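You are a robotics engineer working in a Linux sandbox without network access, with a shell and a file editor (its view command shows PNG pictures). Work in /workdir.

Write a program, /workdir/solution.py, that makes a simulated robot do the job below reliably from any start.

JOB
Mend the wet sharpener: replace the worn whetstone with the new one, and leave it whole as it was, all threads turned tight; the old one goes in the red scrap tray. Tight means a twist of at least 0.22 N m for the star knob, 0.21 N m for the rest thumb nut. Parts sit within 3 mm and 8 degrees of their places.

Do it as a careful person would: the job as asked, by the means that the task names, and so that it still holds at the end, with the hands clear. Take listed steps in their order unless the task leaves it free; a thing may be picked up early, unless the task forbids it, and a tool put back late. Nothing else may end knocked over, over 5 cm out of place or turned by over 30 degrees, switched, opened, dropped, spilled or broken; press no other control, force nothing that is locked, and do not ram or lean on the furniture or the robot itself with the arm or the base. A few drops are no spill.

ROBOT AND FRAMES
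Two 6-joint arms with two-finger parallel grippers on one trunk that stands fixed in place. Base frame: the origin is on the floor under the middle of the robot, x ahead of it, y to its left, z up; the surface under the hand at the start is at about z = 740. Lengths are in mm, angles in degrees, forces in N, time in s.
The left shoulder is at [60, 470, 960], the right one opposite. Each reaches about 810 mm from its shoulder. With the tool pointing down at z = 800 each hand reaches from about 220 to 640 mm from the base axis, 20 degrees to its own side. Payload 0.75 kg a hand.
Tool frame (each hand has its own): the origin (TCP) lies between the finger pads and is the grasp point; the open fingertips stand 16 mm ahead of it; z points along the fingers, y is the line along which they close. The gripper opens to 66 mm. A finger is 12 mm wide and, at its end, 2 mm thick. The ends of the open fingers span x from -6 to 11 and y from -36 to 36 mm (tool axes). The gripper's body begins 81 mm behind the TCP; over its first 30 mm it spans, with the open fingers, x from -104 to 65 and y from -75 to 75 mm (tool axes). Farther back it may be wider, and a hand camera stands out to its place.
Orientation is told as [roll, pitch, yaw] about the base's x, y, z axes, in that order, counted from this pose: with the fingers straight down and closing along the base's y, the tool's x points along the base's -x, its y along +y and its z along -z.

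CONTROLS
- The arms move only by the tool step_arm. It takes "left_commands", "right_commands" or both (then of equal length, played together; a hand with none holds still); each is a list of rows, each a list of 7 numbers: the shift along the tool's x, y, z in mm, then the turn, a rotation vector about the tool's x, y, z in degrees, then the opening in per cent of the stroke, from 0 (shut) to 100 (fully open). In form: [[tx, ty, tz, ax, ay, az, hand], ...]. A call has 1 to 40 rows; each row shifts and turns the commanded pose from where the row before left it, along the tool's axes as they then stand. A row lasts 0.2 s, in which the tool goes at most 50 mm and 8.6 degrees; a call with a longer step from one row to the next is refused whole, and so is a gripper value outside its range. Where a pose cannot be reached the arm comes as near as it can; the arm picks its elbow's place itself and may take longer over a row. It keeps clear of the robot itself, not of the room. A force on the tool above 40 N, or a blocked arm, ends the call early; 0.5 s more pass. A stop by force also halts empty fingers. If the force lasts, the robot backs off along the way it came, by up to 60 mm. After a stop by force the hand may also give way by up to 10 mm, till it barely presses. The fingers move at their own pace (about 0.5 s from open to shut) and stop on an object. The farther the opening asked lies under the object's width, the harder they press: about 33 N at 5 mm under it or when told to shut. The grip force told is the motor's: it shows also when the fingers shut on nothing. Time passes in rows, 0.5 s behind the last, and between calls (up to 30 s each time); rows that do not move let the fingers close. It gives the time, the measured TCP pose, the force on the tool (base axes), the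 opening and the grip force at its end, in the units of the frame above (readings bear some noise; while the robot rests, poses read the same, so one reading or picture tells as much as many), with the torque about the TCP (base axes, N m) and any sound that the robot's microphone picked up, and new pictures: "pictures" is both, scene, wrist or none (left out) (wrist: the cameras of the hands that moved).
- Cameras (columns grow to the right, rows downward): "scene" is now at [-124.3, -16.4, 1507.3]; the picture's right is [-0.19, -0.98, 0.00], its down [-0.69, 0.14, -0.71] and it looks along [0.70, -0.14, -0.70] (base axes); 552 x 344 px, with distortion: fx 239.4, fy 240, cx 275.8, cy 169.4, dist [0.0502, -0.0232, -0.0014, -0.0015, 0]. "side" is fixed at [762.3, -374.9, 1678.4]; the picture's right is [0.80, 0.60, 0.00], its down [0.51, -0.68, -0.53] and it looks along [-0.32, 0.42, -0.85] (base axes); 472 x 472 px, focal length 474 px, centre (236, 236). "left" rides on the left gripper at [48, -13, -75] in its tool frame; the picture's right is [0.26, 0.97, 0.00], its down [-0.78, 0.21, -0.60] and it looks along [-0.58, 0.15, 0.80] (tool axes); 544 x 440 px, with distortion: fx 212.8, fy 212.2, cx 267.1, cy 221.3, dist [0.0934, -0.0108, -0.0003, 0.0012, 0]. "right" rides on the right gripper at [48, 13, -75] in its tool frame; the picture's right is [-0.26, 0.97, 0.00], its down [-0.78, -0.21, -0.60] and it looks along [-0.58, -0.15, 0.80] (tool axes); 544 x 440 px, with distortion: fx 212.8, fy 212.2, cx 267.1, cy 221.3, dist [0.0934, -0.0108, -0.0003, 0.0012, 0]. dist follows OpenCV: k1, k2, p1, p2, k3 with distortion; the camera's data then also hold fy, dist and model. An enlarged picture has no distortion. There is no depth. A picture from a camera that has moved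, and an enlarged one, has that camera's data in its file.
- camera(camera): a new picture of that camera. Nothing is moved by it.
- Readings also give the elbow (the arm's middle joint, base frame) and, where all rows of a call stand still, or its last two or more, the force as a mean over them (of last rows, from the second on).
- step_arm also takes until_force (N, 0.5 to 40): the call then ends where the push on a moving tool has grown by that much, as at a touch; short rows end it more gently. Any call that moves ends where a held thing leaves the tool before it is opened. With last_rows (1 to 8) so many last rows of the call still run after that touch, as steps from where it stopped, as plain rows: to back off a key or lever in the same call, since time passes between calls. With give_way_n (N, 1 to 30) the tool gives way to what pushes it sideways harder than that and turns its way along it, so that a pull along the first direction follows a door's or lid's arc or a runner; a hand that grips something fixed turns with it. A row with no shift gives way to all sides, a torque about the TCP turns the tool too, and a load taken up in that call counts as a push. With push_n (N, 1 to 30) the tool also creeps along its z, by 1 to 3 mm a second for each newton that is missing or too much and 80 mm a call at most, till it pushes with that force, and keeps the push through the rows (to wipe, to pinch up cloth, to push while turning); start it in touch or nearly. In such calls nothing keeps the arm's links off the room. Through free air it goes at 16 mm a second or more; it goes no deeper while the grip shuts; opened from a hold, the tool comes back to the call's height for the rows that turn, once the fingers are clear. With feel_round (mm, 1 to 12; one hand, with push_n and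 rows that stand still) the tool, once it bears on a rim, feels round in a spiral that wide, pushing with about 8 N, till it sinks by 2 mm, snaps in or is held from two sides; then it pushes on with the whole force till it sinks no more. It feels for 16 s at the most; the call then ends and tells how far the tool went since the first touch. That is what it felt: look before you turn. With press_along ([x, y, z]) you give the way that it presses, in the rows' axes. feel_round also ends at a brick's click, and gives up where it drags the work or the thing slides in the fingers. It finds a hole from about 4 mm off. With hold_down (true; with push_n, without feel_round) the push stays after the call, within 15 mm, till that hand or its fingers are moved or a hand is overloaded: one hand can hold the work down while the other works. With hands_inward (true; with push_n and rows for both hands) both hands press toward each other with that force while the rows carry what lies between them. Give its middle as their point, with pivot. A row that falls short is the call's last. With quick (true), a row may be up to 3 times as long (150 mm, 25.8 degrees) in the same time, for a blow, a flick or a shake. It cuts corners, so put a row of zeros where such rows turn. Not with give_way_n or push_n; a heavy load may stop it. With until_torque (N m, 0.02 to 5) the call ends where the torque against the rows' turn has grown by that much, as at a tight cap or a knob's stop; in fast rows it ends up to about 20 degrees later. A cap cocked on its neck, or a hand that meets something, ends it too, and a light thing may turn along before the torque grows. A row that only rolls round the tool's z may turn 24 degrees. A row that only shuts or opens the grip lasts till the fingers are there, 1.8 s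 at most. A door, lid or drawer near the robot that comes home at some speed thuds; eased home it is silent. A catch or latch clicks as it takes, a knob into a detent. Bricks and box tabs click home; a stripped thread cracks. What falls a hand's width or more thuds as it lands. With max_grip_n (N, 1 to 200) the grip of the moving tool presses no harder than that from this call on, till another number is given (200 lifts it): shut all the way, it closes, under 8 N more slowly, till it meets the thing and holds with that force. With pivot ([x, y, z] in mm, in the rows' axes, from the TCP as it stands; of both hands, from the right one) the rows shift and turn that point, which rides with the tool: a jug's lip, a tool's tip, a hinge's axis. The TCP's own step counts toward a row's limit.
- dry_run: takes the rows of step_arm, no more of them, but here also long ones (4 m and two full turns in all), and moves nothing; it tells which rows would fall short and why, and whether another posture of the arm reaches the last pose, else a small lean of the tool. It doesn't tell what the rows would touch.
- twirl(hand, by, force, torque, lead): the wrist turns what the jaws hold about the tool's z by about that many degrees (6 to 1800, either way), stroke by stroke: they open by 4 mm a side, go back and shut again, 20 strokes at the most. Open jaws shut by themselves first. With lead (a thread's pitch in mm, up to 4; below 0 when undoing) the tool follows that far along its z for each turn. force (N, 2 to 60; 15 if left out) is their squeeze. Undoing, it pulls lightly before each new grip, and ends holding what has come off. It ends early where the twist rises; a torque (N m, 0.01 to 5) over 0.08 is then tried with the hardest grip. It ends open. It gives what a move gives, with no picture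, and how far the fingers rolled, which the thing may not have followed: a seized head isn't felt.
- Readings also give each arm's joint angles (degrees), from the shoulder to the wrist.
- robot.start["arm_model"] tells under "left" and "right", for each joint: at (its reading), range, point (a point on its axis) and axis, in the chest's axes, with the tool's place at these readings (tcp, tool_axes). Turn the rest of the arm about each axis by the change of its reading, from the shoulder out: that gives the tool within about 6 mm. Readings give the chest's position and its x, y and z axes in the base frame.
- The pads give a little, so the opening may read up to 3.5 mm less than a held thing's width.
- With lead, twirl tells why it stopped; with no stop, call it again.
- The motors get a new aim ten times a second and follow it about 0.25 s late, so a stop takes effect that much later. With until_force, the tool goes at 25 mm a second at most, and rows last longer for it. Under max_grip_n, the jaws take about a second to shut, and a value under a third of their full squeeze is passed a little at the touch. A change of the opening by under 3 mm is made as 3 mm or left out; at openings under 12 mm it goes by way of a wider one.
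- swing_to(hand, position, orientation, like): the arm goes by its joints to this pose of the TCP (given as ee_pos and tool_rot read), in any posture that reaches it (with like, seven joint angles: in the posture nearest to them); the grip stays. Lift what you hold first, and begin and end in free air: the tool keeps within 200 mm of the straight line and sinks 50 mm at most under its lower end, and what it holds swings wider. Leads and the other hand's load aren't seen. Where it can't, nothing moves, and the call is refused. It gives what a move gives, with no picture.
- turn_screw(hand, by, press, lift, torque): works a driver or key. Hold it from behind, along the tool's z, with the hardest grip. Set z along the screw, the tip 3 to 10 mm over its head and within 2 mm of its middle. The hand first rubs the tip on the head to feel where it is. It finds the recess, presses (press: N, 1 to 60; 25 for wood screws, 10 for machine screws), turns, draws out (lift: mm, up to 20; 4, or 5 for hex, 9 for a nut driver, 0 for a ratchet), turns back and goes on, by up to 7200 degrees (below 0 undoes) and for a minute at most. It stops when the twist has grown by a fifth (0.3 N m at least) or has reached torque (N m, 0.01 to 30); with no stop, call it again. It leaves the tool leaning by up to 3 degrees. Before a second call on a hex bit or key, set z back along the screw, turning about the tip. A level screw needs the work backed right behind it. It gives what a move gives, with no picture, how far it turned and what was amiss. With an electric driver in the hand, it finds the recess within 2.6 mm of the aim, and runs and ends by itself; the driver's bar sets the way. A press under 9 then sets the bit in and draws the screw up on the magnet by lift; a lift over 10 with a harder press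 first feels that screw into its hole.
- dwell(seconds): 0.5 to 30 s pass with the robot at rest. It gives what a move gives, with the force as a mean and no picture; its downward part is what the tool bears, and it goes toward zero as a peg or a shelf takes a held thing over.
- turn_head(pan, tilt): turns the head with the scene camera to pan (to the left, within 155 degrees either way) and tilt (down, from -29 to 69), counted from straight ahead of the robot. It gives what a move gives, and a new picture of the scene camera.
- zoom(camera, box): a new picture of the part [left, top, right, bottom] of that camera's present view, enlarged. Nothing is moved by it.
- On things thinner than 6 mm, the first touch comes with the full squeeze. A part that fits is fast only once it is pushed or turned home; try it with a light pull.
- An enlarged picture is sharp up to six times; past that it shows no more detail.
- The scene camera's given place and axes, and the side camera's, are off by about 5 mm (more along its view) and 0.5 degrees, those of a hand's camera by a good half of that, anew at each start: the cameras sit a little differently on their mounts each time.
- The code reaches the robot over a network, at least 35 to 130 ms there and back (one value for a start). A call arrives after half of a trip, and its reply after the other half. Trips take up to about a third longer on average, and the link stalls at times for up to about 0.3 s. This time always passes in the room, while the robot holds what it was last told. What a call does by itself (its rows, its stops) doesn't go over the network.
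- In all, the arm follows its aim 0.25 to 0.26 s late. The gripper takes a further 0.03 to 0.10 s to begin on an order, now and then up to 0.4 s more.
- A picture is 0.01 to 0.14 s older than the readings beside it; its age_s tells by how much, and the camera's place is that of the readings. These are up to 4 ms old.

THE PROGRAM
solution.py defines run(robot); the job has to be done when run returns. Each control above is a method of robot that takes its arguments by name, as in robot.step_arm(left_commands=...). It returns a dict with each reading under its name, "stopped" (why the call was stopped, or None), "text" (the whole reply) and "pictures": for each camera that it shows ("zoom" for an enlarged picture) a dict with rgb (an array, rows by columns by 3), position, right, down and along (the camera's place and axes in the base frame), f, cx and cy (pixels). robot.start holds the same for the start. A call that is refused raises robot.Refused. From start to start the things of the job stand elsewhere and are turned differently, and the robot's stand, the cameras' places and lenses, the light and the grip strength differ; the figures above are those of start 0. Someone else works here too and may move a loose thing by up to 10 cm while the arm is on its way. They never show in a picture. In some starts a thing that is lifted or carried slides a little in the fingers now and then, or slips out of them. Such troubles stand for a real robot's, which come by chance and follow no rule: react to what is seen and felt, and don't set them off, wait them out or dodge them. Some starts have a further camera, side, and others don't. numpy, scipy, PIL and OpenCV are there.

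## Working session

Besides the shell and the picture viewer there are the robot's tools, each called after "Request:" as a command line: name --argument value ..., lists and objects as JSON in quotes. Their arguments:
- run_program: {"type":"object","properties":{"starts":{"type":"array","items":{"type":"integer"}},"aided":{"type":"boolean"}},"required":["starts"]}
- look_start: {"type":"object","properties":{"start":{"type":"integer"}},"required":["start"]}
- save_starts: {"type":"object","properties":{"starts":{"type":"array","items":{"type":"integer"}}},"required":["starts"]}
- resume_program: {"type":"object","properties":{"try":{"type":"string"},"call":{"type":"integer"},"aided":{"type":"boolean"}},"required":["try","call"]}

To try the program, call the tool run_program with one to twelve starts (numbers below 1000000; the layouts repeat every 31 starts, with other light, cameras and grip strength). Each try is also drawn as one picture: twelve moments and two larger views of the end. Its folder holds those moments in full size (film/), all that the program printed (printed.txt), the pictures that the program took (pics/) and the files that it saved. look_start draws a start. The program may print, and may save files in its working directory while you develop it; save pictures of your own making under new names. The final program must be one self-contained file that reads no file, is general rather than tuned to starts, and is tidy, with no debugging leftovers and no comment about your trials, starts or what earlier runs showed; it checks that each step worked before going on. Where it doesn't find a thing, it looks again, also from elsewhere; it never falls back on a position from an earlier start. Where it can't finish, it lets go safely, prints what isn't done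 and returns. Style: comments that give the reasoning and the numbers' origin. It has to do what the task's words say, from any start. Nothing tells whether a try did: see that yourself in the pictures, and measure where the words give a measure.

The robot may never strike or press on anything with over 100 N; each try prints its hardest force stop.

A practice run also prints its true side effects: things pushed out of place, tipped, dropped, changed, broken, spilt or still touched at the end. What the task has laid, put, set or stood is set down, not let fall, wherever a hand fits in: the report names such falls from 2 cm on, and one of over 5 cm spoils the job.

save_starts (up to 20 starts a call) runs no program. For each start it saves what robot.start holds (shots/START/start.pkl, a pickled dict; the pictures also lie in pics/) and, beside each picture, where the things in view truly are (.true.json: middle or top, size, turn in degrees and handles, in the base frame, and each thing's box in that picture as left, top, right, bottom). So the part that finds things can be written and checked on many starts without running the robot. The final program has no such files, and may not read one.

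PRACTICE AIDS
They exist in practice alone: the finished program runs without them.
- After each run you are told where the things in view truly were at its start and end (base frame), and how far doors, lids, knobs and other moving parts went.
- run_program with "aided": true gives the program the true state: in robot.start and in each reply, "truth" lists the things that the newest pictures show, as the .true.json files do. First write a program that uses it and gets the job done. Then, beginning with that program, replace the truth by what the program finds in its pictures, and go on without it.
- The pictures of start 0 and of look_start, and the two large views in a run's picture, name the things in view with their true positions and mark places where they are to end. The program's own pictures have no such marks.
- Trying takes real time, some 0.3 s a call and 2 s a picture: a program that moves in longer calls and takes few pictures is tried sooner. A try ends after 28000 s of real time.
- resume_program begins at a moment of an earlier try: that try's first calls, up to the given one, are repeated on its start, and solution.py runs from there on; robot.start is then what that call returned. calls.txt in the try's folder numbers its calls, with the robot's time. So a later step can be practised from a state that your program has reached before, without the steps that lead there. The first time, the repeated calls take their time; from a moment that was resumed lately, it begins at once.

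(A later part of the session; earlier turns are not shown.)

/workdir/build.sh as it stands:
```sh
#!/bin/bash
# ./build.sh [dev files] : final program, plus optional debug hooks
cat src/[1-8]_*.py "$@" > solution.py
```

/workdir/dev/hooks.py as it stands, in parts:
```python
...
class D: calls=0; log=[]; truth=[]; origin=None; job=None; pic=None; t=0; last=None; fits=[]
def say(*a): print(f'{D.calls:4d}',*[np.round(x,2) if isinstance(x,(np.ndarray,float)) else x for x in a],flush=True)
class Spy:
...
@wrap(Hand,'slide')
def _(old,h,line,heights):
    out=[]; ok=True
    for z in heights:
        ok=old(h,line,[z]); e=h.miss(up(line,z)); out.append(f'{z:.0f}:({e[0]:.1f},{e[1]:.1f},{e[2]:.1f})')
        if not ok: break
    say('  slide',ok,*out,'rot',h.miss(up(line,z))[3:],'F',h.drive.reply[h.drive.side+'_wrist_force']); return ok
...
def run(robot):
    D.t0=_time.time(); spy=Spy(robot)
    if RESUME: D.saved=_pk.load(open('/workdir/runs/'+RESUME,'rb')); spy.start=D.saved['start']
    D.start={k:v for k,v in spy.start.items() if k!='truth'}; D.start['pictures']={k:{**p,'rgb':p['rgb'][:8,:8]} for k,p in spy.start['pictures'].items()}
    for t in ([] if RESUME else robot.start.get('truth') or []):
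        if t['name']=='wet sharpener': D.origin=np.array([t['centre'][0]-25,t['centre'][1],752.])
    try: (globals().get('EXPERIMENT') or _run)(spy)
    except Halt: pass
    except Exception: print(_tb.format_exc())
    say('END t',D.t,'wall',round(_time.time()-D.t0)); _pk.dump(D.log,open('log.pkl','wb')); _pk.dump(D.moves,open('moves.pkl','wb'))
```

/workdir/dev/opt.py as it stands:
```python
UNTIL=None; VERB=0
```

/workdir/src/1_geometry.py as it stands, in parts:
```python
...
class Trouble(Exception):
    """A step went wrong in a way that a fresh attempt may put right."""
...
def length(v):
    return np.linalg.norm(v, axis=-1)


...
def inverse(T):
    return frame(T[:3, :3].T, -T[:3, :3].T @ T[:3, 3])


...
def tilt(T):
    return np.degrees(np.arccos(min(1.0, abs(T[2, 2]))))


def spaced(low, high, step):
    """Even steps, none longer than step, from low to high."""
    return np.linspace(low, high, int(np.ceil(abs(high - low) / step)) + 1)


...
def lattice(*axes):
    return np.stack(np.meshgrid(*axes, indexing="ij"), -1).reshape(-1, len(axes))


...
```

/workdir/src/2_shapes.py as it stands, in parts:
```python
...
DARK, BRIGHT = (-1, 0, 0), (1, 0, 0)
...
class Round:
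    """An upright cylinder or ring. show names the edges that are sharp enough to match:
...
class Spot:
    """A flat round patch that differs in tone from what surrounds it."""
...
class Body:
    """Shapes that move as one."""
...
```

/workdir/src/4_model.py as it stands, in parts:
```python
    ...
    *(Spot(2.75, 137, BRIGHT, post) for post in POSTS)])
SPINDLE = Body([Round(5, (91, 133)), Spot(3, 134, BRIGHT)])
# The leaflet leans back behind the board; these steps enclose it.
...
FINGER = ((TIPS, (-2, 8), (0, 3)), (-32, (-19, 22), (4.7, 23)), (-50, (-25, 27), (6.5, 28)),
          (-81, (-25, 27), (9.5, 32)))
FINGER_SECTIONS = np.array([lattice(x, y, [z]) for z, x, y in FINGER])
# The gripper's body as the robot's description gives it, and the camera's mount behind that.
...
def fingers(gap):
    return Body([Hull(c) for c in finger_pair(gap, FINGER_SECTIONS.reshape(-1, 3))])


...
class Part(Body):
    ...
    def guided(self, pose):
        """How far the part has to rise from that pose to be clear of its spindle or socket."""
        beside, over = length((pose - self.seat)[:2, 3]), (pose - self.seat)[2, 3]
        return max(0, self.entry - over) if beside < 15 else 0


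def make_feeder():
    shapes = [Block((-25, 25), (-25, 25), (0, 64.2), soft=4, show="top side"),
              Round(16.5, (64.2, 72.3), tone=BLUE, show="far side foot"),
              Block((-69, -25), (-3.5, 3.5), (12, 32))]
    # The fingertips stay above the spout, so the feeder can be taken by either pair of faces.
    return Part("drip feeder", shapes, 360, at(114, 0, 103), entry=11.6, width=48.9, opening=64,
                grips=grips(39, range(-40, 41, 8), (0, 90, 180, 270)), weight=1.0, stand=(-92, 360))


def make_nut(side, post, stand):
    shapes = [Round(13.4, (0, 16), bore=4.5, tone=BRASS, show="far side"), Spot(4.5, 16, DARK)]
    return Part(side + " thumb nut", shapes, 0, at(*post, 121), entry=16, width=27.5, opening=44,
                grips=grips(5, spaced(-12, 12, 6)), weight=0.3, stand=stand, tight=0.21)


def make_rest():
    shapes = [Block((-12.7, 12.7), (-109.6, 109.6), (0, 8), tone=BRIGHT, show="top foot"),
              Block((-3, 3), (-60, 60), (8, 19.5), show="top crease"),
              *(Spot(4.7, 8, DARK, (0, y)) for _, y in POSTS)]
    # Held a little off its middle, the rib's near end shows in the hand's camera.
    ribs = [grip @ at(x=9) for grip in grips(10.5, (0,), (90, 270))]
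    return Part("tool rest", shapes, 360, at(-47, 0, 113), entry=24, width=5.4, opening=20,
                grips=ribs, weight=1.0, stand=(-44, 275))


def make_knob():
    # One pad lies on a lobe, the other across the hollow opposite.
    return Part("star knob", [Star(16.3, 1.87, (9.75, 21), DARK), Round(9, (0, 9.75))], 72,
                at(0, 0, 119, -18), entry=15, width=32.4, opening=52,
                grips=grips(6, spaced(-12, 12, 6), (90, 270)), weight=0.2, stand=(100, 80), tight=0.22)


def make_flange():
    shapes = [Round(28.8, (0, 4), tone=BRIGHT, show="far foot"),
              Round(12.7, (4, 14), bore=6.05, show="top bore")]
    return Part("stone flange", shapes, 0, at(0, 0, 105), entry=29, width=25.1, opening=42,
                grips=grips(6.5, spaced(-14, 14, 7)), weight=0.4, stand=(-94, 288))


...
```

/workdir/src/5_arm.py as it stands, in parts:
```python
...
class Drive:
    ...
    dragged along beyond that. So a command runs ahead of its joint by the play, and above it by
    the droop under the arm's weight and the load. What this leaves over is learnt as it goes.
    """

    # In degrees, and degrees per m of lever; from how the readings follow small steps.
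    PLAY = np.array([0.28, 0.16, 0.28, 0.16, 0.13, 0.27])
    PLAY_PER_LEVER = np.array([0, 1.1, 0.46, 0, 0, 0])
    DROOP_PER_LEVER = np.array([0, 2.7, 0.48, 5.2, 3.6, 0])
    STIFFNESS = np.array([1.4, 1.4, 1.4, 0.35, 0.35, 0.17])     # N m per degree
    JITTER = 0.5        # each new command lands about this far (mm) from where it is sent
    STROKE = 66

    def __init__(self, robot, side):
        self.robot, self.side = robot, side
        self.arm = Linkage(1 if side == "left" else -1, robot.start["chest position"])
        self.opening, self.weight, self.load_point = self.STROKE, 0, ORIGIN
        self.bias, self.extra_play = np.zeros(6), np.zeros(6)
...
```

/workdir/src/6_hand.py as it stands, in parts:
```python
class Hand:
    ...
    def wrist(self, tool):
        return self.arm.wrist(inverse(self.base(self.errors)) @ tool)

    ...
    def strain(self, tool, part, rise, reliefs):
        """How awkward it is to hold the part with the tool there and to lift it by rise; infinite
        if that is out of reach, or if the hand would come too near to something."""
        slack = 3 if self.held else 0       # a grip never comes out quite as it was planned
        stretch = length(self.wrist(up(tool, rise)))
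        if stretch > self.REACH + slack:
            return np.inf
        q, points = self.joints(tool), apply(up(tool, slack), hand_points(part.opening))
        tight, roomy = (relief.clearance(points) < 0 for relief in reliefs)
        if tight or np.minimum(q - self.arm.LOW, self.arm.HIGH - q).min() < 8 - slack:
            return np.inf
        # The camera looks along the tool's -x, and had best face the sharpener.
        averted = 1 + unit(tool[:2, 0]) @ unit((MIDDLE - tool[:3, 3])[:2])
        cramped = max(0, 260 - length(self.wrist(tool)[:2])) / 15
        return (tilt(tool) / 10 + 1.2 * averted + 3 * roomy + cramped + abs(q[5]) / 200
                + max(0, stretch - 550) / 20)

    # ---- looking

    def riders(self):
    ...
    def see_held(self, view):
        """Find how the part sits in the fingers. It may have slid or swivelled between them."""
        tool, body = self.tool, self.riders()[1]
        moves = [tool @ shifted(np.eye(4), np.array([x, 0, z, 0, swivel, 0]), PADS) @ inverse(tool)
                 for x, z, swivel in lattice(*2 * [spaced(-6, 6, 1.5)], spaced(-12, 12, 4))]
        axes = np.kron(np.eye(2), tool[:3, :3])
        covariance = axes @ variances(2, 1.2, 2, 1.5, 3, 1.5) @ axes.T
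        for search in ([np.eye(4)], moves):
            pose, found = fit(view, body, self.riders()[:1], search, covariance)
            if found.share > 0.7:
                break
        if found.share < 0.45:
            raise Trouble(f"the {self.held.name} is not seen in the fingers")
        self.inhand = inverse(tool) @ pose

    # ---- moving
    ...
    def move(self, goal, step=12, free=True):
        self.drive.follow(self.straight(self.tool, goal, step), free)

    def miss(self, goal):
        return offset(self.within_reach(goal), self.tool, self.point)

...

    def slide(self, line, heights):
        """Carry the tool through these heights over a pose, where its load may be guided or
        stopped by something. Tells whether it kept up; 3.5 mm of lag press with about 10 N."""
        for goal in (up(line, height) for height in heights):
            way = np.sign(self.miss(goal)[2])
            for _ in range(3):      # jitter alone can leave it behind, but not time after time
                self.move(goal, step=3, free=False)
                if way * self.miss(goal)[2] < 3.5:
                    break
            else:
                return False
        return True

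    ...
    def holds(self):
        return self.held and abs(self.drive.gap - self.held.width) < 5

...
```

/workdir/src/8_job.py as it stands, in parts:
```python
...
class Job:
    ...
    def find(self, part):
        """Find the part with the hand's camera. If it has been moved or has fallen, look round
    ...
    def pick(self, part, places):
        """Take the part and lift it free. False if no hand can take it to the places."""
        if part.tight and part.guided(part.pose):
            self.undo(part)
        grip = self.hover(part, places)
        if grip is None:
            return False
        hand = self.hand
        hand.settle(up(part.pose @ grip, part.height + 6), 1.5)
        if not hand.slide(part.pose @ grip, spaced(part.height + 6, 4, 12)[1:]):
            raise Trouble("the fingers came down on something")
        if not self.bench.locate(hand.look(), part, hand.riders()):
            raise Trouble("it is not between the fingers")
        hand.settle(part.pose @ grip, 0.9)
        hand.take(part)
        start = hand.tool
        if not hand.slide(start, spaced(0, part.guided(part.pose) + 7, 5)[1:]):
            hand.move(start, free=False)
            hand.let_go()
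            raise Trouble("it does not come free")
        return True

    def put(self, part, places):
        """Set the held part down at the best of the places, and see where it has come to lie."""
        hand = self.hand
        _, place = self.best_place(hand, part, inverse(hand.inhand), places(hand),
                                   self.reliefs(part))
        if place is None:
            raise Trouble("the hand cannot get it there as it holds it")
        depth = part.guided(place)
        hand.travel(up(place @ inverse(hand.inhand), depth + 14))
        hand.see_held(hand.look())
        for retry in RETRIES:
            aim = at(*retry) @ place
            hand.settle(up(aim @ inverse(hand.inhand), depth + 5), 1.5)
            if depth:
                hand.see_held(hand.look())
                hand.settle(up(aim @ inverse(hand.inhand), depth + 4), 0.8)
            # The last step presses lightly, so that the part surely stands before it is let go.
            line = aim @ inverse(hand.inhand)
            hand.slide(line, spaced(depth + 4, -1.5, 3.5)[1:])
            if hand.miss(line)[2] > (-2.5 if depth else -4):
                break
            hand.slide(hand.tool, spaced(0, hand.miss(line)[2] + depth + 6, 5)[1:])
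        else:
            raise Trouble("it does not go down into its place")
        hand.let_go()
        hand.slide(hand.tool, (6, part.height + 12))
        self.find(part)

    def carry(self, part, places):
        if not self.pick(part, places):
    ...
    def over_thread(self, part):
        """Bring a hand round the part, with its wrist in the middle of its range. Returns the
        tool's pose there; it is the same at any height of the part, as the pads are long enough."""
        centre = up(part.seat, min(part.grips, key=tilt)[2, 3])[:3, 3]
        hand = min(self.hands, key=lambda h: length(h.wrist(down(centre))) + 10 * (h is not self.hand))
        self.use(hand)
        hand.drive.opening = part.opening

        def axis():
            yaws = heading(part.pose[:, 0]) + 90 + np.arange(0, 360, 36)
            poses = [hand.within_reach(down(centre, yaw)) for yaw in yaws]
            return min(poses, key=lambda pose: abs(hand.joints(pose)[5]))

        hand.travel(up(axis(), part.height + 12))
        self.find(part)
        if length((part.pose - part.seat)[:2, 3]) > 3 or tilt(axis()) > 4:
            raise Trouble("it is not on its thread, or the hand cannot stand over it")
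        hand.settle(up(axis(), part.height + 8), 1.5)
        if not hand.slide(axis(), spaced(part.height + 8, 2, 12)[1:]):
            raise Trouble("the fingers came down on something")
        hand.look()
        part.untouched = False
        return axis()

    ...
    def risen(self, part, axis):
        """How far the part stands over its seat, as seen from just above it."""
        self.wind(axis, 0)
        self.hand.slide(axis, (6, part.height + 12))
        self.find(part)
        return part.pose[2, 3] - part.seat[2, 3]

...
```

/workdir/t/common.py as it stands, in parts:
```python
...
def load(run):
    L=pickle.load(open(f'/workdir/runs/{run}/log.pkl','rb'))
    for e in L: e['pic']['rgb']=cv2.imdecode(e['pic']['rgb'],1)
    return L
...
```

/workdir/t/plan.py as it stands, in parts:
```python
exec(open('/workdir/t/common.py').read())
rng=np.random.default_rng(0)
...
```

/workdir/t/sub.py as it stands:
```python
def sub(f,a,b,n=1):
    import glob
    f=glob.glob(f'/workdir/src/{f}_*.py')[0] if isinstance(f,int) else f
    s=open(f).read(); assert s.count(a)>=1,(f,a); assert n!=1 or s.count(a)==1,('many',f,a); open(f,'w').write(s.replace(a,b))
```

```bash
cd /workdir && cat > /tmp/e1.py <<'EOF'
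import sys; sys.path.insert(0,'/workdir/t')
from sub import sub
sub(5,"STIFFNESS = np.array([1.4, 1.4, 1.4, 0.35, 0.35, 0.17])     # N m per degree","STIFFNESS = np.array([3, 3, 2.8, 1, 1.5, 0.5])      # N m per degree")
sub(4,"(0, 90, 180, 270)), weight=1.0, stand=(-92, 360))","(0, 90, 180, 270)), weight=1.6,\n                stand=(-92, 360))")
sub(4,"weight=0.3, stand=stand","weight=0.5, stand=stand")
sub(4,"grips=ribs, weight=1.0","grips=ribs, weight=1.6")
sub(4,"weight=0.2, stand=(100, 80), tight=0.22)","weight=0.3, stand=(100, 80),\n                tight=0.22)")
sub(4,"weight=0.4, stand=(-94, 288)","weight=0.7, stand=(-94, 288)")
sub(4,"SPINDLE = Body([Round(5, (91, 133)), Spot(3, 134, BRIGHT)])","SPINDLE_TOP = 134\nSPINDLE = Body([Round(5, (91, SPINDLE_TOP - 1)), Spot(3, SPINDLE_TOP, BRIGHT)])")
sub(4,"FINGER_SECTIONS = np.array([lattice(x, y, [z]) for z, x, y in FINGER])","FINGER_SECTIONS = np.array([lattice(np.linspace(*x, 6), y, [z]) for z, x, y in FINGER])")
sub(6,"""        cramped = max(0, 260 - length(self.wrist(tool)[:2])) / 15
        return (tilt(tool) / 10 + 1.2 * averted + 3 * roomy + cramped + abs(q[5]) / 200
                + max(0, stretch - 550) / 20)
""","""        cramped = max(0, 260 - length(self.wrist(tool)[:2])) / 15
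        # A finger in a stone's bore cannot keep far from the spindle, but should miss it.
        grazing = 8 - length(points[points[:, 2] < SPINDLE_TOP + slack, :2]).min(initial=8)
        return (tilt(tool) / 10 + 1.2 * averted + 3 * roomy + cramped + abs(q[5]) / 200
                + max(0, stretch - 550) / 20 + grazing / 3)
""")
sub(6,'''        """Find how the part sits in the fingers. It may have slid or swivelled between them."""
        tool, body''','''        """Find how the part sits in the fingers. It may have slid or swivelled between them."""
        if not self.holds():
            raise Trouble(f"the {self.held.name} has slipped out of the fingers")
        tool, body''')
sub(6,'''        if found.share < 0.45:
            raise Trouble(f"the {self.held.name} is not seen in the fingers")
        self.inhand = inverse(tool) @ pose
''','''        # A dark part may not stand out against a shadow; the fingers' gap says that it is there.
        if found.share > 0.45:
            self.inhand = inverse(tool) @ pose
''')
sub(6,'''    def slide(self, line, heights):
        """Carry the tool through these heights over a pose, where its load may be guided or
        stopped by something. Tells whether it kept up; 3.5 mm of lag press with about 10 N."""
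        for goal in (up(line, height) for height in heights):
            way = np.sign(self.miss(goal)[2])
            for _ in range(3):      # jitter alone can leave it behind, but not time after time
                self.move(goal, step=3, free=False)
                if way * self.miss(goal)[2] < 3.5:
                    break
''','''    def slide(self, line, start, end, step):
        """Take the tool from one height over a pose to another, where something may guide or
        stop its load. Tells whether it kept up; 3.5 mm of lag press with about 10 N."""
        for goal in (up(line, height) for height in spaced(start, end, step)[1:]):
            for _ in range(3):      # jitter alone can leave it behind, but not time after time
                self.move(goal, step=3, free=False)
                if np.sign(end - start) * self.miss(goal)[2] < 3.5:
                    break
''')
sub(8,"hand.slide(part.pose @ grip, spaced(part.height + 6, 4, 12)[1:])","hand.slide(part.pose @ grip, part.height + 6, 4, 12)")
sub(8,"hand.slide(start, spaced(0, part.guided(part.pose) + 7, 5)[1:])","hand.slide(start, 0, part.guided(part.pose) + 7, 5)")
sub(8,"hand.slide(line, spaced(depth + 4, -1.5, 3.5)[1:])","hand.slide(line, depth + 4, -1.5, 3.5)")
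sub(8,"hand.slide(hand.tool, spaced(0, hand.miss(line)[2] + depth + 6, 5)[1:])","hand.slide(hand.tool, 0, hand.miss(line)[2] + depth + 6, 5)")
sub(8,"        hand.slide(hand.tool, (6, part.height + 12))\n        self.find(part)\n\n    def carry","        hand.slide(hand.tool, 0, part.height + 12, 15)\n        self.find(part)\n\n    def carry")
sub(8,"hand.slide(axis(), spaced(part.height + 8, 2, 12)[1:])","hand.slide(axis(), part.height + 8, 2, 12)")
sub(8,"self.hand.slide(axis, (6, part.height + 12))","self.hand.slide(axis, 0, part.height + 12, 15)")
H='/workdir/dev/hooks.py'
sub(H,"""def _(old,h,line,heights):
    out=[]; ok=True
    for z in heights:
        ok=old(h,line,[z]);""","""def _(old,h,line,a,b,step):
    out=[]; ok=True; zs=spaced(a,b,step); z=a
    for z0,z in zip(zs,zs[1:]):
        ok=old(h,line,z0,z,99);""")
sub(H,"""def say(*a): print(f'{D.calls:4d}',*[np.round(x,2) if isinstance(x,(np.ndarray,float)) else x for x in a],flush=True)""",
"""_dbg=open('dbg.txt','w'); _print=print
def say(*a): _print(f'{D.calls:4d}',*[np.round(x,2) if isinstance(x,(np.ndarray,float)) else x for x in a],flush=True,file=_dbg)
def print(*a): _print(D.calls,*a,flush=True); say('!!!',*a)""")
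sub(H,"say('END t',D.t,'wall',round(_time.time()-D.t0))","print('END t',D.t,'wall',round(_time.time()-D.t0))")
EOF
python3 /tmp/e1.py && echo "UNTIL=14; VERB=0; RESUME='027_start0/ck11.pkl'" > dev/opt.py && ./build.sh dev/hooks.py dev/opt.py && python3 -c "import solution" ; rm -f dbg.txt; cat t/plan.py; python3 t/plan.py 0 2 5 | cut -c1-200
```

```text
exec(open('/workdir/t/common.py').read())
rng=np.random.default_rng(0)
for n in map(int,sys.argv[1:]):
    s,o=start(n); job=Job(Fake(s)); job.hand=job.hands[1]; b=job.bench; b.robot_base=frame(place=-o); b.new.pose=at(85,275,12); b.tray.pose=at(70,-275); out=[]; t0=time.time()
    def carry(part,places):
        c=job.plan(part,places)
        if c is None: out.append(f'{part.name}: NONE'); return False
        h,g=c; job.hand=h; g=g@at(*rng.normal(0,.7,3)); h.held=part; pr,place=job.best_place(h,part,g,places(h),job.reliefs(part)); h.held=None
        if place is None: out.append(f'{part.name}: NOPLACE'); return False
        out.append(f"{part.name} {h.drive.side[0]} p{tilt(g)*np.sign(g[2,0]):.0f} y{heading(-(part.pose@g)[:,0]):.0f}>{heading(-(place@g)[:,0]):.0f} s{length(h.wrist(part.pose@g)):.0f}>{length(h.wrist(place@g)):.0f} {place[:3,3].astype(int)} ${pr:.1f}")
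        part.pose=at(*rng.normal(0,1,2))@place; part.untouched=False; return True
    way=[b.feeder,*b.nuts,b.rest,b.knob,b.flange]
    for p in way:
        if p.tight: p.pose=up(p.seat,LOOSE)
        carry(p,job.stands(p))
    carry(b.worn,lambda h:[(0,up(b.tray.pose,4)@s) for s in b.worn.spins])
    for p in [b.new,*way[::-1]]:
        pl=lambda h:[(0,up(p.seat,LOOSE if p.tight else 0)@s) for s in p.spins]
        if not carry(p,pl): carry(p,job.stands(p)); carry(p,pl)
        p.pose=p.seat
    print(n,o,round(time.time()-t0)); print('   '+'\n   '.join(out))
0 [415.  50. 752.] 5
   drip feeder l p24 y180>90 s582>266 [-92 360   0] $5.0
   left thumb nut l p0 y-45>15 s471>351 [-94 186   0] $1.1
   right thumb nut r p0 y60>60 s546>393 [ -94 -230    0] $0.1
   tool rest l p0 y-90>-90 s532>340 [-44 275   0] $0.4
   star knob l p-6 y-36>-90 s548>564 [100  80  76] $1.9
   stone flange l p0 y-15>-75 s565>294 [-94 288   0] $0.3
   worn stone r p-24 y45>105 s547>521 [  70 -275    4] $2.9
   new stone l p-24 y-105>-45 s510>471 [ 0  0 85] $3.6
   stone flange l p0 y-75>-15 s295>564 [  0   0 105] $1.3
   star knob l p-6 y-90>-36 s564>548 [  0   0 126] $1.0
   tool rest l p0 y-90>-90 s340>531 [-47   0 113] $1.3
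   right thumb nut r p0 y60>60 s391>545 [-47 -95 128] $0.0
   left thumb nut l p0 y-165>-45 s349>471 [-47  95 128] $0.0
   drip feeder l p24 y90>180 s265>583 [114   0 103] $4.9
2 [415.   0. 752.] 5
   drip feeder r p-40 y90>90 s586>263 [ -92 -360    0] $4.8
   left thumb nut l p0 y-45>15 s508>388 [-94 186   0] $1.1
   right thumb nut r p0 y45>60 s507>357 [ -94 -230    0] $0.1
   tool rest l p0 y-90>-90 s571>364 [-44 275   0] $0.3
   star knob l p-12 y-36>-90 s565>580 [100  80  76] $3.3
   stone flange l p-7 y-30>-45 s579>294 [-94 288   0] $0.9
   worn stone r p-24 y45>105 s508>505 [  70 -275    4] $2.9
   new stone l p-24 y-105>-45 s520>509 [ 0  0 85] $3.8
   stone flange l p-7 y-45>-30 s295>580 [  0   0 105] $2.9
   star knob l p-12 y-90>-36 s579>566 [  0   0 126] $2.5
   tool rest l p0 y-90>-90 s362>571 [-47   0 113] $2.7
   right thumb nut r p0 y60>45 s356>508 [-47 -95 128] $0.0
   left thumb nut l p0 y15>-45 s385>508 [-47  95 128] $0.0
   drip feeder r p-40 y90>90 s262>585 [114   0 103] $7.3
5 [ 465. -150.  752.] 5
   drip feeder r p16 y180>-90 s577>331 [ -92 -360    0] $4.2
   left thumb nut r p0 y-45>-15 s564>340 [ -94 -186    0] $1.0
   right thumb nut r p0 y45>60 s448>326 [ -94 -230    0] $0.2
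   tool rest r p0 y90>90 s494>359 [ -48 -275    0] $1.8
   star knob r p0 y36>126 s536>566 [100 -80  76] $1.4
   stone flange r p0 y15>75 s532>314 [ -94 -288    0] $0.4
   worn stone r p-24 y30>105 s436>541 [  70 -275    4] $3.0
   new stone: NONE
   new stone l p-24 y-75>-60 s506>464 [-45 200   0] $2.5
   new stone r p-32 y30>45 s558>409 [ 0  0 85] $5.1
   stone flange r p7 y60>-15 s332>545 [  0   0 105] $1.2
   star knob r p0 y126>36 s567>538 [  0   0 126] $0.3
   tool rest r p0 y90>90 s359>493 [-47   0 113] $1.3
   right thumb nut r p0 y60>45 s326>448 [-47 -95 128] $0.1
   left thumb nut r p0 y-30>-45 s340>566 [-47  95 128] $1.5
   drip feeder r p16 y-90>180 s333>576 [114   0 103] $3.9
```

```bash
cd /workdir && echo "UNTIL=16; VERB=0; RESUME='027_start0/ck11.pkl'" > dev/opt.py && ./build.sh dev/hooks.py dev/opt.py
```

```text
(no output)
```

Request:
resume_program --try "027_start0" --call 352 --aided true

```text
start 0: the program ran to its end; ended at 946 s after 189 calls; force stops 0; side effects: none; picture: runs/028_start0/film.png
truly, at the start (base frame, mm): new whetstone middle [500.0, 325.0, 774.0], turned -90.0 degrees; stone flange middle [415.0, 50.0, 864.0], turned -90.0 degrees; tool rest middle [368.0, 50.0, 874.0], turned -90.0 degrees; drip feeder middle [507.0, 50.0, 891.0], turned -90.0 degrees; star knob middle [415.0, 50.0, 881.0], turned -90.0 degrees; rest thumb nut middle [368.0, 145.0, 881.0], turned -90.0 degrees; rest thumb nut middle [368.0, -45.0, 881.0], turned -90.0 degrees; worn whetstone middle [415.0, 50.0, 847.0], turned -90.0 degrees; red scrap tray top [485.0, -225.0, 756.0], turned 90.0 degrees; wet sharpener middle [440.0, 50.0, 820.0], turned -90.0 degrees; sharpener board middle [445.0, 50.0, 752.0],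 turned -90.0 degrees; red scrap tray middle [485.0, -225.0, 763.0], turned -90.0 degrees
truly, at the end (base frame, mm): new whetstone middle [415.0, 50.0, 847.0], turned -31.0 degrees; stone flange middle [415.0, 50.0, 864.0], turned -102.0 degrees; tool rest middle [371.0, 326.0, 761.0], turned -90.0 degrees; drip feeder middle [323.0, 432.0, 788.0], turned 180.0 degrees; star knob middle [415.0, 50.0, 881.0], turned -37.0 degrees; rest thumb nut middle [321.0, 235.0, 760.0], turned 121.0 degrees; rest thumb nut middle [321.0, -179.0, 760.0], turned -36.0 degrees; worn whetstone middle [487.0, -224.0, 766.0], turned -30.0 degrees; red scrap tray top [485.0, -225.0, 756.0], turned 90.0 degrees; wet sharpener middle [440.0, 50.0, 820.0], turned -90.0 degrees; sharpener board middle [445.0, 50.0, 752.0], turned -90.0 degrees; red scrap tray middle [485.0, -225.0, 763.0], turned -90.0 degrees; sharpener leaflet middle [751.0, 140.0, 873.0], turned -100.0 degrees
541 END t 945.5 wall 545
```

```bash
cd /workdir; cat runs/028_start0/dbg.txt | cut -c1-230
```

```text
 352 ===== 11 put the worn stone in the scrap tray t 0 wall 0
 353   travel [-156.  494.  289.] tilt 3 yaw 1 miss [ 2.05  0.1  -1.2  -0.01  0.27 -0.02] bias [ 0.05 -0.62  0.46 -0.03  0.11  0.2 ] play [ 0.03 -0.03 -0.03 -0.09 -0.04  0.  ]
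 355   travel [ 30. -34. 143.] tilt 24 yaw 45 miss [-0.12  0.41 -0.9  -0.26  0.01  0.1 ] bias [ 0.02 -0.01  0.3   0.08 -0.3  -0.12] play [ 0.02  0.11  0.09 -0.1   0.02  0.03]
 356   look r 0.91 724 innov [ 0.01 -0.18  0.87  0.2   0.08  0.18] at [ 31. -33. 131.]
 356   seen worn stone 0.97 578 [-0.05 -0.21 85.28] err [-0.1 -0.2  0.3] yaw 0.0/0.0 tilt 0.2/0
 357   settle 1 tol 1.5 [ 0.83  1.35 -5.06] -> [-0.63  0.62 -0.72 -0.06  0.19  0.1 ]
 359   slide True 15:(-0.5,0.4,0.7) 4:(-0.2,0.2,0.2) rot [-0.02  0.03 -0.04] F [0.6, 1.0, 0.8]
 360   look r 0.9 705 innov [ 0.2   0.27  0.01  0.08 -0.06  0.05] at [ 31. -34. 103.]
 360   seen worn stone 0.94 577 [-0.01 -0.2  85.3 ] err [-0.  -0.2  0.3] yaw 0.0/0.0 tilt 0.1/0
 361   settle 1 tol 0.9 [ 1.07  1.71 -3.08] -> [ 0.48  0.24 -1.25 -0.09 -0.16 -0.04]
 363   took worn stone 40.5 33.2 [ 7.85 44.91 25.65]
 366   slide True 4:(-1.3,-1.9,-4.7) 9:(-0.5,-1.1,-4.1) 13:(-0.2,0.6,1.0) rot [-0.01  0.22 -0.03] F [-2.5, -2.5, -5.1]
 368   travel [ 115. -267.   45.] tilt 24 yaw 104 miss [-1.65 -0.22 -2.65 -0.06  0.35 -0.07] bias [ 0.04 -0.16  0.31  0.16 -0.06 -0.05] play [ 0.02  0.12  0.08 -0.11 -0.01  0.05]
 369   look r 0.83 131 innov [-0.66 -0.64  0.94 -0.16 -0.01 -0.16] at [  72. -275.   21.]
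 369   held worn stone 0.9 550 [ 1.   -0.35 -0.06  0.05  0.1  -0.02] err [-0.5 -1.   0.8] yaw 59.8/60.0 tilt 0.2/0
 370   settle 1 tol 1.5 [ -1.45   0.81 -11.09] -> [-0.69 -0.18 -0.42 -0.19 -0.   -0.36]
 372   slide True 1:(-1.2,-0.6,-1.0) -2:(-0.5,-0.8,-1.4) rot [-0.18  0.02  0.29] F [-3.8, -2.3, -0.6]
 377   slide True 11:(-0.8,-1.0,0.4) 21:(0.9,-1.5,1.9) 32:(-2.1,-1.3,-1.2) rot [-0.17  0.2   0.12] F [2.6, 0.8, -1.6]
 378   look r 0.83 144 innov [-0.36 -0.2   0.96 -0.19  0.06 -0.09] at [ 118. -261.   54.]
 378   seen worn stone 0.95 536 [  72.12 -274.52    4.33] err [ 0.1 -0.5  0.3] yaw 59.1/60.0 tilt 0.1/0
 378 ===== 12 fit the new stone t 696.0 wall 74
 379   travel [-156. -589.  291.] tilt 3 yaw 0 miss [-0.49  0.26  2.26  0.02  0.08  0.01] bias [ 0.03 -0.15  0.43  0.17 -0.21 -0.13] play [ 0.03  0.12  0.08 -0.12  0.02  0.04]
 380   travel [130. 267.  69.] tilt 24 yaw -105 miss [ 0.24  0.02  2.86  0.07 -0.05 -0.21] bias [ 0.03 -0.46  0.5   0.07 -0.1   0.15] play [ 0.03 -0.04 -0.02 -0.1  -0.06 -0.  ]
 381   look l 0.91 214 innov [ 0.35 -0.04  0.47  0.1   0.19  0.01] at [129. 264.  55.]
 381   seen new stone 0.79 139 [ 85.12 275.    11.74] err [ 0.2  0.1 -0.3] yaw -0.0/0.0 tilt 0.7/0
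 382   settle 1 tol 1.5 [-0.6  -0.97 -2.75] -> [ 0.01  0.47  0.46  0.19  0.12 -0.09]
 384   slide True 15:(-1.4,1.1,-2.0) 4:(0.8,0.0,0.6) rot [ 0.1  -0.07  0.2 ] F [0.2, 0.2, 0.6]
 385   look l 0.87 171 innov [-0.74  0.65  0.55  0.17  0.18  0.14] at [128. 263.  30.]
 385   seen new stone 0.87 140 [ 85.1  274.84  11.66] err [ 0.2 -0.1 -0.3] yaw -0.0/0.0 tilt 0.8/0
 387   settle 2 tol 0.9 [ 0.45  0.08 -3.51] -> [ 0.18  0.75  0.5  -0.1  -0.18 -0.11]
 389   took new stone 39.7 32.9 [  8.71 -44.59  23.77]
 391   slide True 4:(1.9,0.5,2.5) 7:(0.7,0.6,1.5) rot [ 0.2  -0.08  0.16] F [4.4, -0.8, -7.1]
 393   travel [ 30.  33. 130.] tilt 24 yaw -45 miss [-0.58  1.14 -4.26  0.18  0.26  0.16] bias [ 0.13 -0.33 -0.04 -0.31  0.09  0.37] play [ 0.04  0.   -0.03 -0.08 -0.04 -0.05]
 394   look l 0.99 100 innov [-0.07 -0.02  0.22 -0.08 -0.03 -0.15] at [  0.  -1. 110.]
 394   held new stone 0.89 138 [ 0.44  0.63 -0.26  0.11 -0.72 -0.05] err [-0.6 -0.2 -0.4] yaw 59.9/60.0 tilt 1.0/1
 395   settle 1 tol 1.5 [ -0.46   0.35 -13.23] -> [-0.71 -0.22 -1.94  0.25  0.11 -0.14]
 396   look l 0.97 138 innov [ 0.11 -0.04  0.12 -0.    0.14 -0.08] at [ 1.  0. 98.]
 396   held new stone 0.9 139 [-0.05  0.07 -0.03 -0.1  -0.15  0.04] err [-0.4  0.2 -0.5] yaw 60.2/60.0 tilt 0.4/0
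 397   settle 1 tol 0.8 [-0.69 -0.17 -3.07] -> [ 0.12  0.17 -1.35  0.26  0.09  0.12]
 401   slide True 7:(-0.2,-0.5,1.9) 4:(-0.8,1.1,-0.4) 1:(0.2,0.3,-0.2) -2:(-0.5,0.5,-1.5) rot [0.05 0.02 0.19] F [-1.8, 1.1, 0.9]
 406   slide True 11:(0.7,-0.5,2.6) 21:(1.6,-1.4,2.3) 32:(1.1,-0.9,2.4) rot [-0.27 -0.24  0.02] F [0.4, -0.5, -1.8]
 407   look l 0.91 171 innov [ 0.15 -0.06 -0.18  0.05  0.05 -0.1 ] at [ 33.  33. 128.]
 407   seen new stone 0.96 135 [ 0.38 -0.13 84.82] err [-0.7 -0.  -0.2] yaw 59.8/59.0 tilt 0.7/0
 407 ===== 13 fit the stone flange t 744.7 wall 149
 409   travel [-91. 284.  49.] tilt 0 yaw -60 miss [ 3.29 -0.41  1.3  -0.08 -0.69  0.18] bias [ 0.18 -0.26  0.08  0.01  0.17  0.37] play [ 0.07  0.03 -0.02 -0.11 -0.   -0.07]
 410   look l 0.81 13 innov [ 0.45 -0.24 -0.28  0.04 -0.07 -0.09] at [-95. 287.  36.]
 410   seen stone flange 0.97 112 [-92.47 286.14   0.19] err [0.5 0.2 0.2] yaw -59.9/-57.0 tilt 0.5/0
 411   settle 1 tol 1.5 [ 2.58 -0.36 -4.29] -> [ 1.2  -0.12  0.91 -0.03 -0.26  0.  ]
 413   slide True 12:(2.0,-1.3,0.1) 4:(1.1,-0.8,0.0) rot [-0.08 -0.05 -0.03] F [-1.0, 1.1, 0.9]
 414   look l 0.82 9 innov [ 0.09 -0.    0.07 -0.04 -0.02  0.04] at [-94. 287.  16.]
 414   seen stone flange 0.89 115 [-92.26 286.05  -0.09] err [ 0.7  0.1 -0.1] yaw -59.9/-57.0 tilt 0.6/0
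 417   settle 3 tol 0.9 [ 1.35 -0.86 -4.22] -> [-0.12  0.2   0.35 -0.06 -0.03  0.3 ]
 419   took stone flange 25.1 33.0 [ 2.43 -0.1  22.38]
 421   slide True 4:(0.0,-0.9,-0.4) 7:(-1.2,-0.5,-0.5) rot [-0.21  0.09 -0.19] F [0.6, -0.3, -2.4]
 422   travel [  2.  -1. 170.] tilt 0 yaw -15 miss [-1.17 -0.24  0.18 -0.03 -0.11  0.32] bias [ 0.13 -0.16  0.13  0.05  0.28  0.03] play [ 0.08  0.03  0.01 -0.08 -0.02 -0.04]
 423   look l 0.97 235 innov [ 0.04  0.16  0.05  0.04 -0.01  0.  ] at [  2.  -1. 150.]
 423   held stone flange 0.92 114 [-0.15  0.42 -0.27 -0.35 -1.08 -0.  ] err [ 0.4 -0.3 -0.1] yaw -15.3/-12.0 tilt 1.1/0
 425   settle 2 tol 1.5 [ -2.5    0.3  -10.87] -> [-0.97  0.1   0.67  0.06  0.05 -0.29]
 426   look l 0.92 225 innov [-0.29  0.34  0.45  0.1  -0.12  0.  ] at [  0.  -1. 139.]
 426   held stone flange 0.9 112 [-0.01  0.    0.09 -0.11  0.52 -0.  ] err [ 0.5 -0.6 -0.9] yaw -14.8/-12.0 tilt 0.6/1
 436   slide True 30:(0.4,0.9,0.1) 26:(-0.1,1.0,-0.7) 23:(-0.2,0.3,0.6) 19:(0.6,0.6,-0.6) 16:(-0.3,-0.4,1.0) 12:(0.6,0.2,0.6) 9:(-0.1,0.1,2.0) 5:(-0.2,0.1,-0.7) 2:(-0.3,-0.3,0.4) -2:(-0.2,0.4,-0.5) rot [0.16 0.03 0.14] F [1.9, -1.
 440   slide True 13:(-0.5,1.1,-1.5) 26:(-0.6,0.1,-0.4) rot [0.24 0.33 0.04] F [0.9, -0.7, -1.0]
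 441   look l 0.89 252 innov [ 0.09 -0.32 -0.51  0.09 -0.    0.05] at [  2.  -1. 142.]
 441   seen stone flange 0.96 105 [  0.45  -0.37 104.33] err [ 0.4 -0.4 -0.7] yaw -15.1/-12.0 tilt 0.8/0
 441 ===== 14 fit the star knob t 789.7 wall 225
 443   travel [ 99.  80. 129.] tilt 6 yaw -90 miss [ 0.61  0.01 -1.97  0.13  0.14  0.28] bias [ 0.02 -0.02  0.01  0.04  0.36  0.3 ] play [ 0.07  0.04  0.01 -0.08  0.   -0.03]
 444   look l 0.81 246 innov [ 0.14 -0.46  0.28 -0.02 -0.03  0.  ] at [ 99.  81. 119.]
 444   seen star knob 0.78 35 [99.52 80.47 73.85] err [ 0.5 -0.5 -0.6] yaw -71.7/18.0 tilt 0.2/0
 445   settle 1 tol 1.5 [ 0.95 -0.48 -7.37] -> [ 1.16 -0.86 -0.26  0.03  0.06  0.08]
 447   slide True 16:(0.8,-1.2,1.4) 4:(-0.1,-0.4,-0.1) rot [-0.06  0.06 -0.08] F [-1.0, 0.1, 1.2]
 448   look l 0.9 215 innov [-0.25  0.39  0.28 -0.    0.07 -0.01] at [99. 81. 89.]
 448   UNSEEN star knob 0.69 40 [99.41 81.27 74.73] err [0.3 0.3 0.2] yaw -71.4/18.0 tilt 0.3/0
 448   seen star knob 0.69 40 [99.41 81.27 74.73] err [0.3 0.3 0.2] yaw -71.4/18.0 tilt 0.3/0
 451   settle 3 tol 0.9 [ 0.01  0.43 -2.96] -> [ 0.38 -0.51  0.73 -0.09 -0.04  0.03]
 453   took star knob 33.8 33.4 [ 3.    0.37 21.81]
 455   slide True 4:(-0.4,0.2,-1.1) 7:(-0.7,0.6,-3.0) rot [ 0.23  0.31 -0.2 ] F [3.7, -2.1, -1.1]
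 456   travel [  0.  -1. 170.] tilt 6 yaw -36 miss [-0.67  1.28 -1.61 -0.02  0.4   0.07] bias [ 0.09 -0.05  0.14 -0.14  0.24  0.36] play [ 0.06  0.05  0.01 -0.12  0.02 -0.04]
 457   look l 0.97 220 innov [ 0.07 -0.04 -0.35  0.12  0.08 -0.03] at [ -0.  -1. 150.]
 457   held star knob 0.68 40 [-2.31 -0.37  0.97  0.14 -5.7  -0.03] err [ 0.6 -0.8 -1.4] yaw -18.0/72.0 tilt 6.0/0
 458   settle 1 tol 1.5 [ -1.53   2.46 -10.2 ] -> [-1.37  0.42 -1.48  0.13 -0.04 -0.19]
 459   look l 0.94 239 innov [ 0.09 -0.18 -0.26  0.04 -0.02  0.03] at [  2.  -1. 142.]
 459   held star knob 0.81 48 [ 0.66 -0.02 -0.32  0.06  2.25  0.46] err [-0.1 -0.9 -1.2] yaw -18.3/72.0 tilt 2.1/6
 463   settle 4 tol 0.8 [-1.56  0.7  -4.35] -> [-0.52 -0.07 -1.41  0.28  0.18 -0.12]
 467   slide True 9:(0.4,-0.6,1.5) 5:(0.2,-0.4,-1.6) 2:(-0.4,0.3,0.9) -2:(-0.4,0.3,-1.3) rot [0.05 0.02 0.  ] F [-4.3, 3.2, 2.6]
 472   slide True 11:(-0.4,0.5,-1.6) 22:(-0.1,0.8,0.7) 33:(-0.6,0.6,-0.4) rot [ 0.2   0.09 -0.02] F [0.6, -1.1, -1.9]
 473   look l 0.91 273 innov [-0.03 -0.11  0.01  0.01  0.   -0.01] at [  1.  -1. 169.]
 473   seen star knob 0.96 44 [  0.14  -0.2  126.4 ] err [ 0.  -0.1 -0.1] yaw -18.1/72.0 tilt 0.8/0
 473 ===== 15 tighten the star knob t 833.1 wall 293
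 474   travel [  0.   0. 174.] tilt 0 yaw -36 miss [-1.   -0.63 -0.37  0.01  0.11 -0.1 ] bias [ 0.02 -0.03 -0.01 -0.12  0.3   0.31] play [ 0.04  0.08  0.02 -0.11  0.03 -0.01]
 475   look l 0.89 268 innov [-0.02  0.21  0.05  0.01  0.1  -0.01] at [ -1.   1. 166.]
 475   seen star knob 0.98 46 [ -0.02  -0.16 126.49] err [-0.1 -0.1 -0. ] yaw -18.0/72.0 tilt 0.5/0
 476   settle 1 tol 1.5 [-1.03 -0.08 -7.05] -> [-0.35  0.83 -1.33  0.2   0.12 -0.11]
 479   slide True 20:(0.3,-0.0,-0.0) 11:(0.8,0.2,1.9) 2:(-0.4,0.4,-0.8) rot [-0.    0.09 -0.05] F [4.5, -4.7, 0.4]
 480   look l 0.88 252 innov [ 0.1   0.11 -0.07 -0.1  -0.13  0.05] at [ -2.   1. 132.]
 522 STOPPED stopped in row 22 (left hand): the torque grew by the amount asked; the commanded pose is now the measured one
 522    roll 288 q5 -13.07 twist 0.28 gap 33.5
 527    roll -6 q5 64.7 twist 0.03 gap 52.4
 528    roll 6 q5 59.48 twist -0.0 gap 52.4
 530    roll 2 q5 58.03 twist -0.33 gap 33.8
 531    roll 2 q5 56.23 twist -0.35 gap 33.5
 540   slide True 11:(-0.5,0.7,-1.1) 22:(-1.4,0.9,-1.4) 33:(-1.5,0.7,-0.9) rot [ 0.09  0.43 -0.1 ] F [1.7, -1.6, -0.9]
 541   look l 0.89 264 innov [-0.24  0.31  0.09  0.01  0.08 -0.02] at [  0.   1. 164.]
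 541   seen star knob 1.0 44 [ -0.02   0.03 118.69] err [-0.1  0.   0.2] yaw -36.6/53.0 tilt 0.3/0
 541 !!! END t 945.5 wall 545
```

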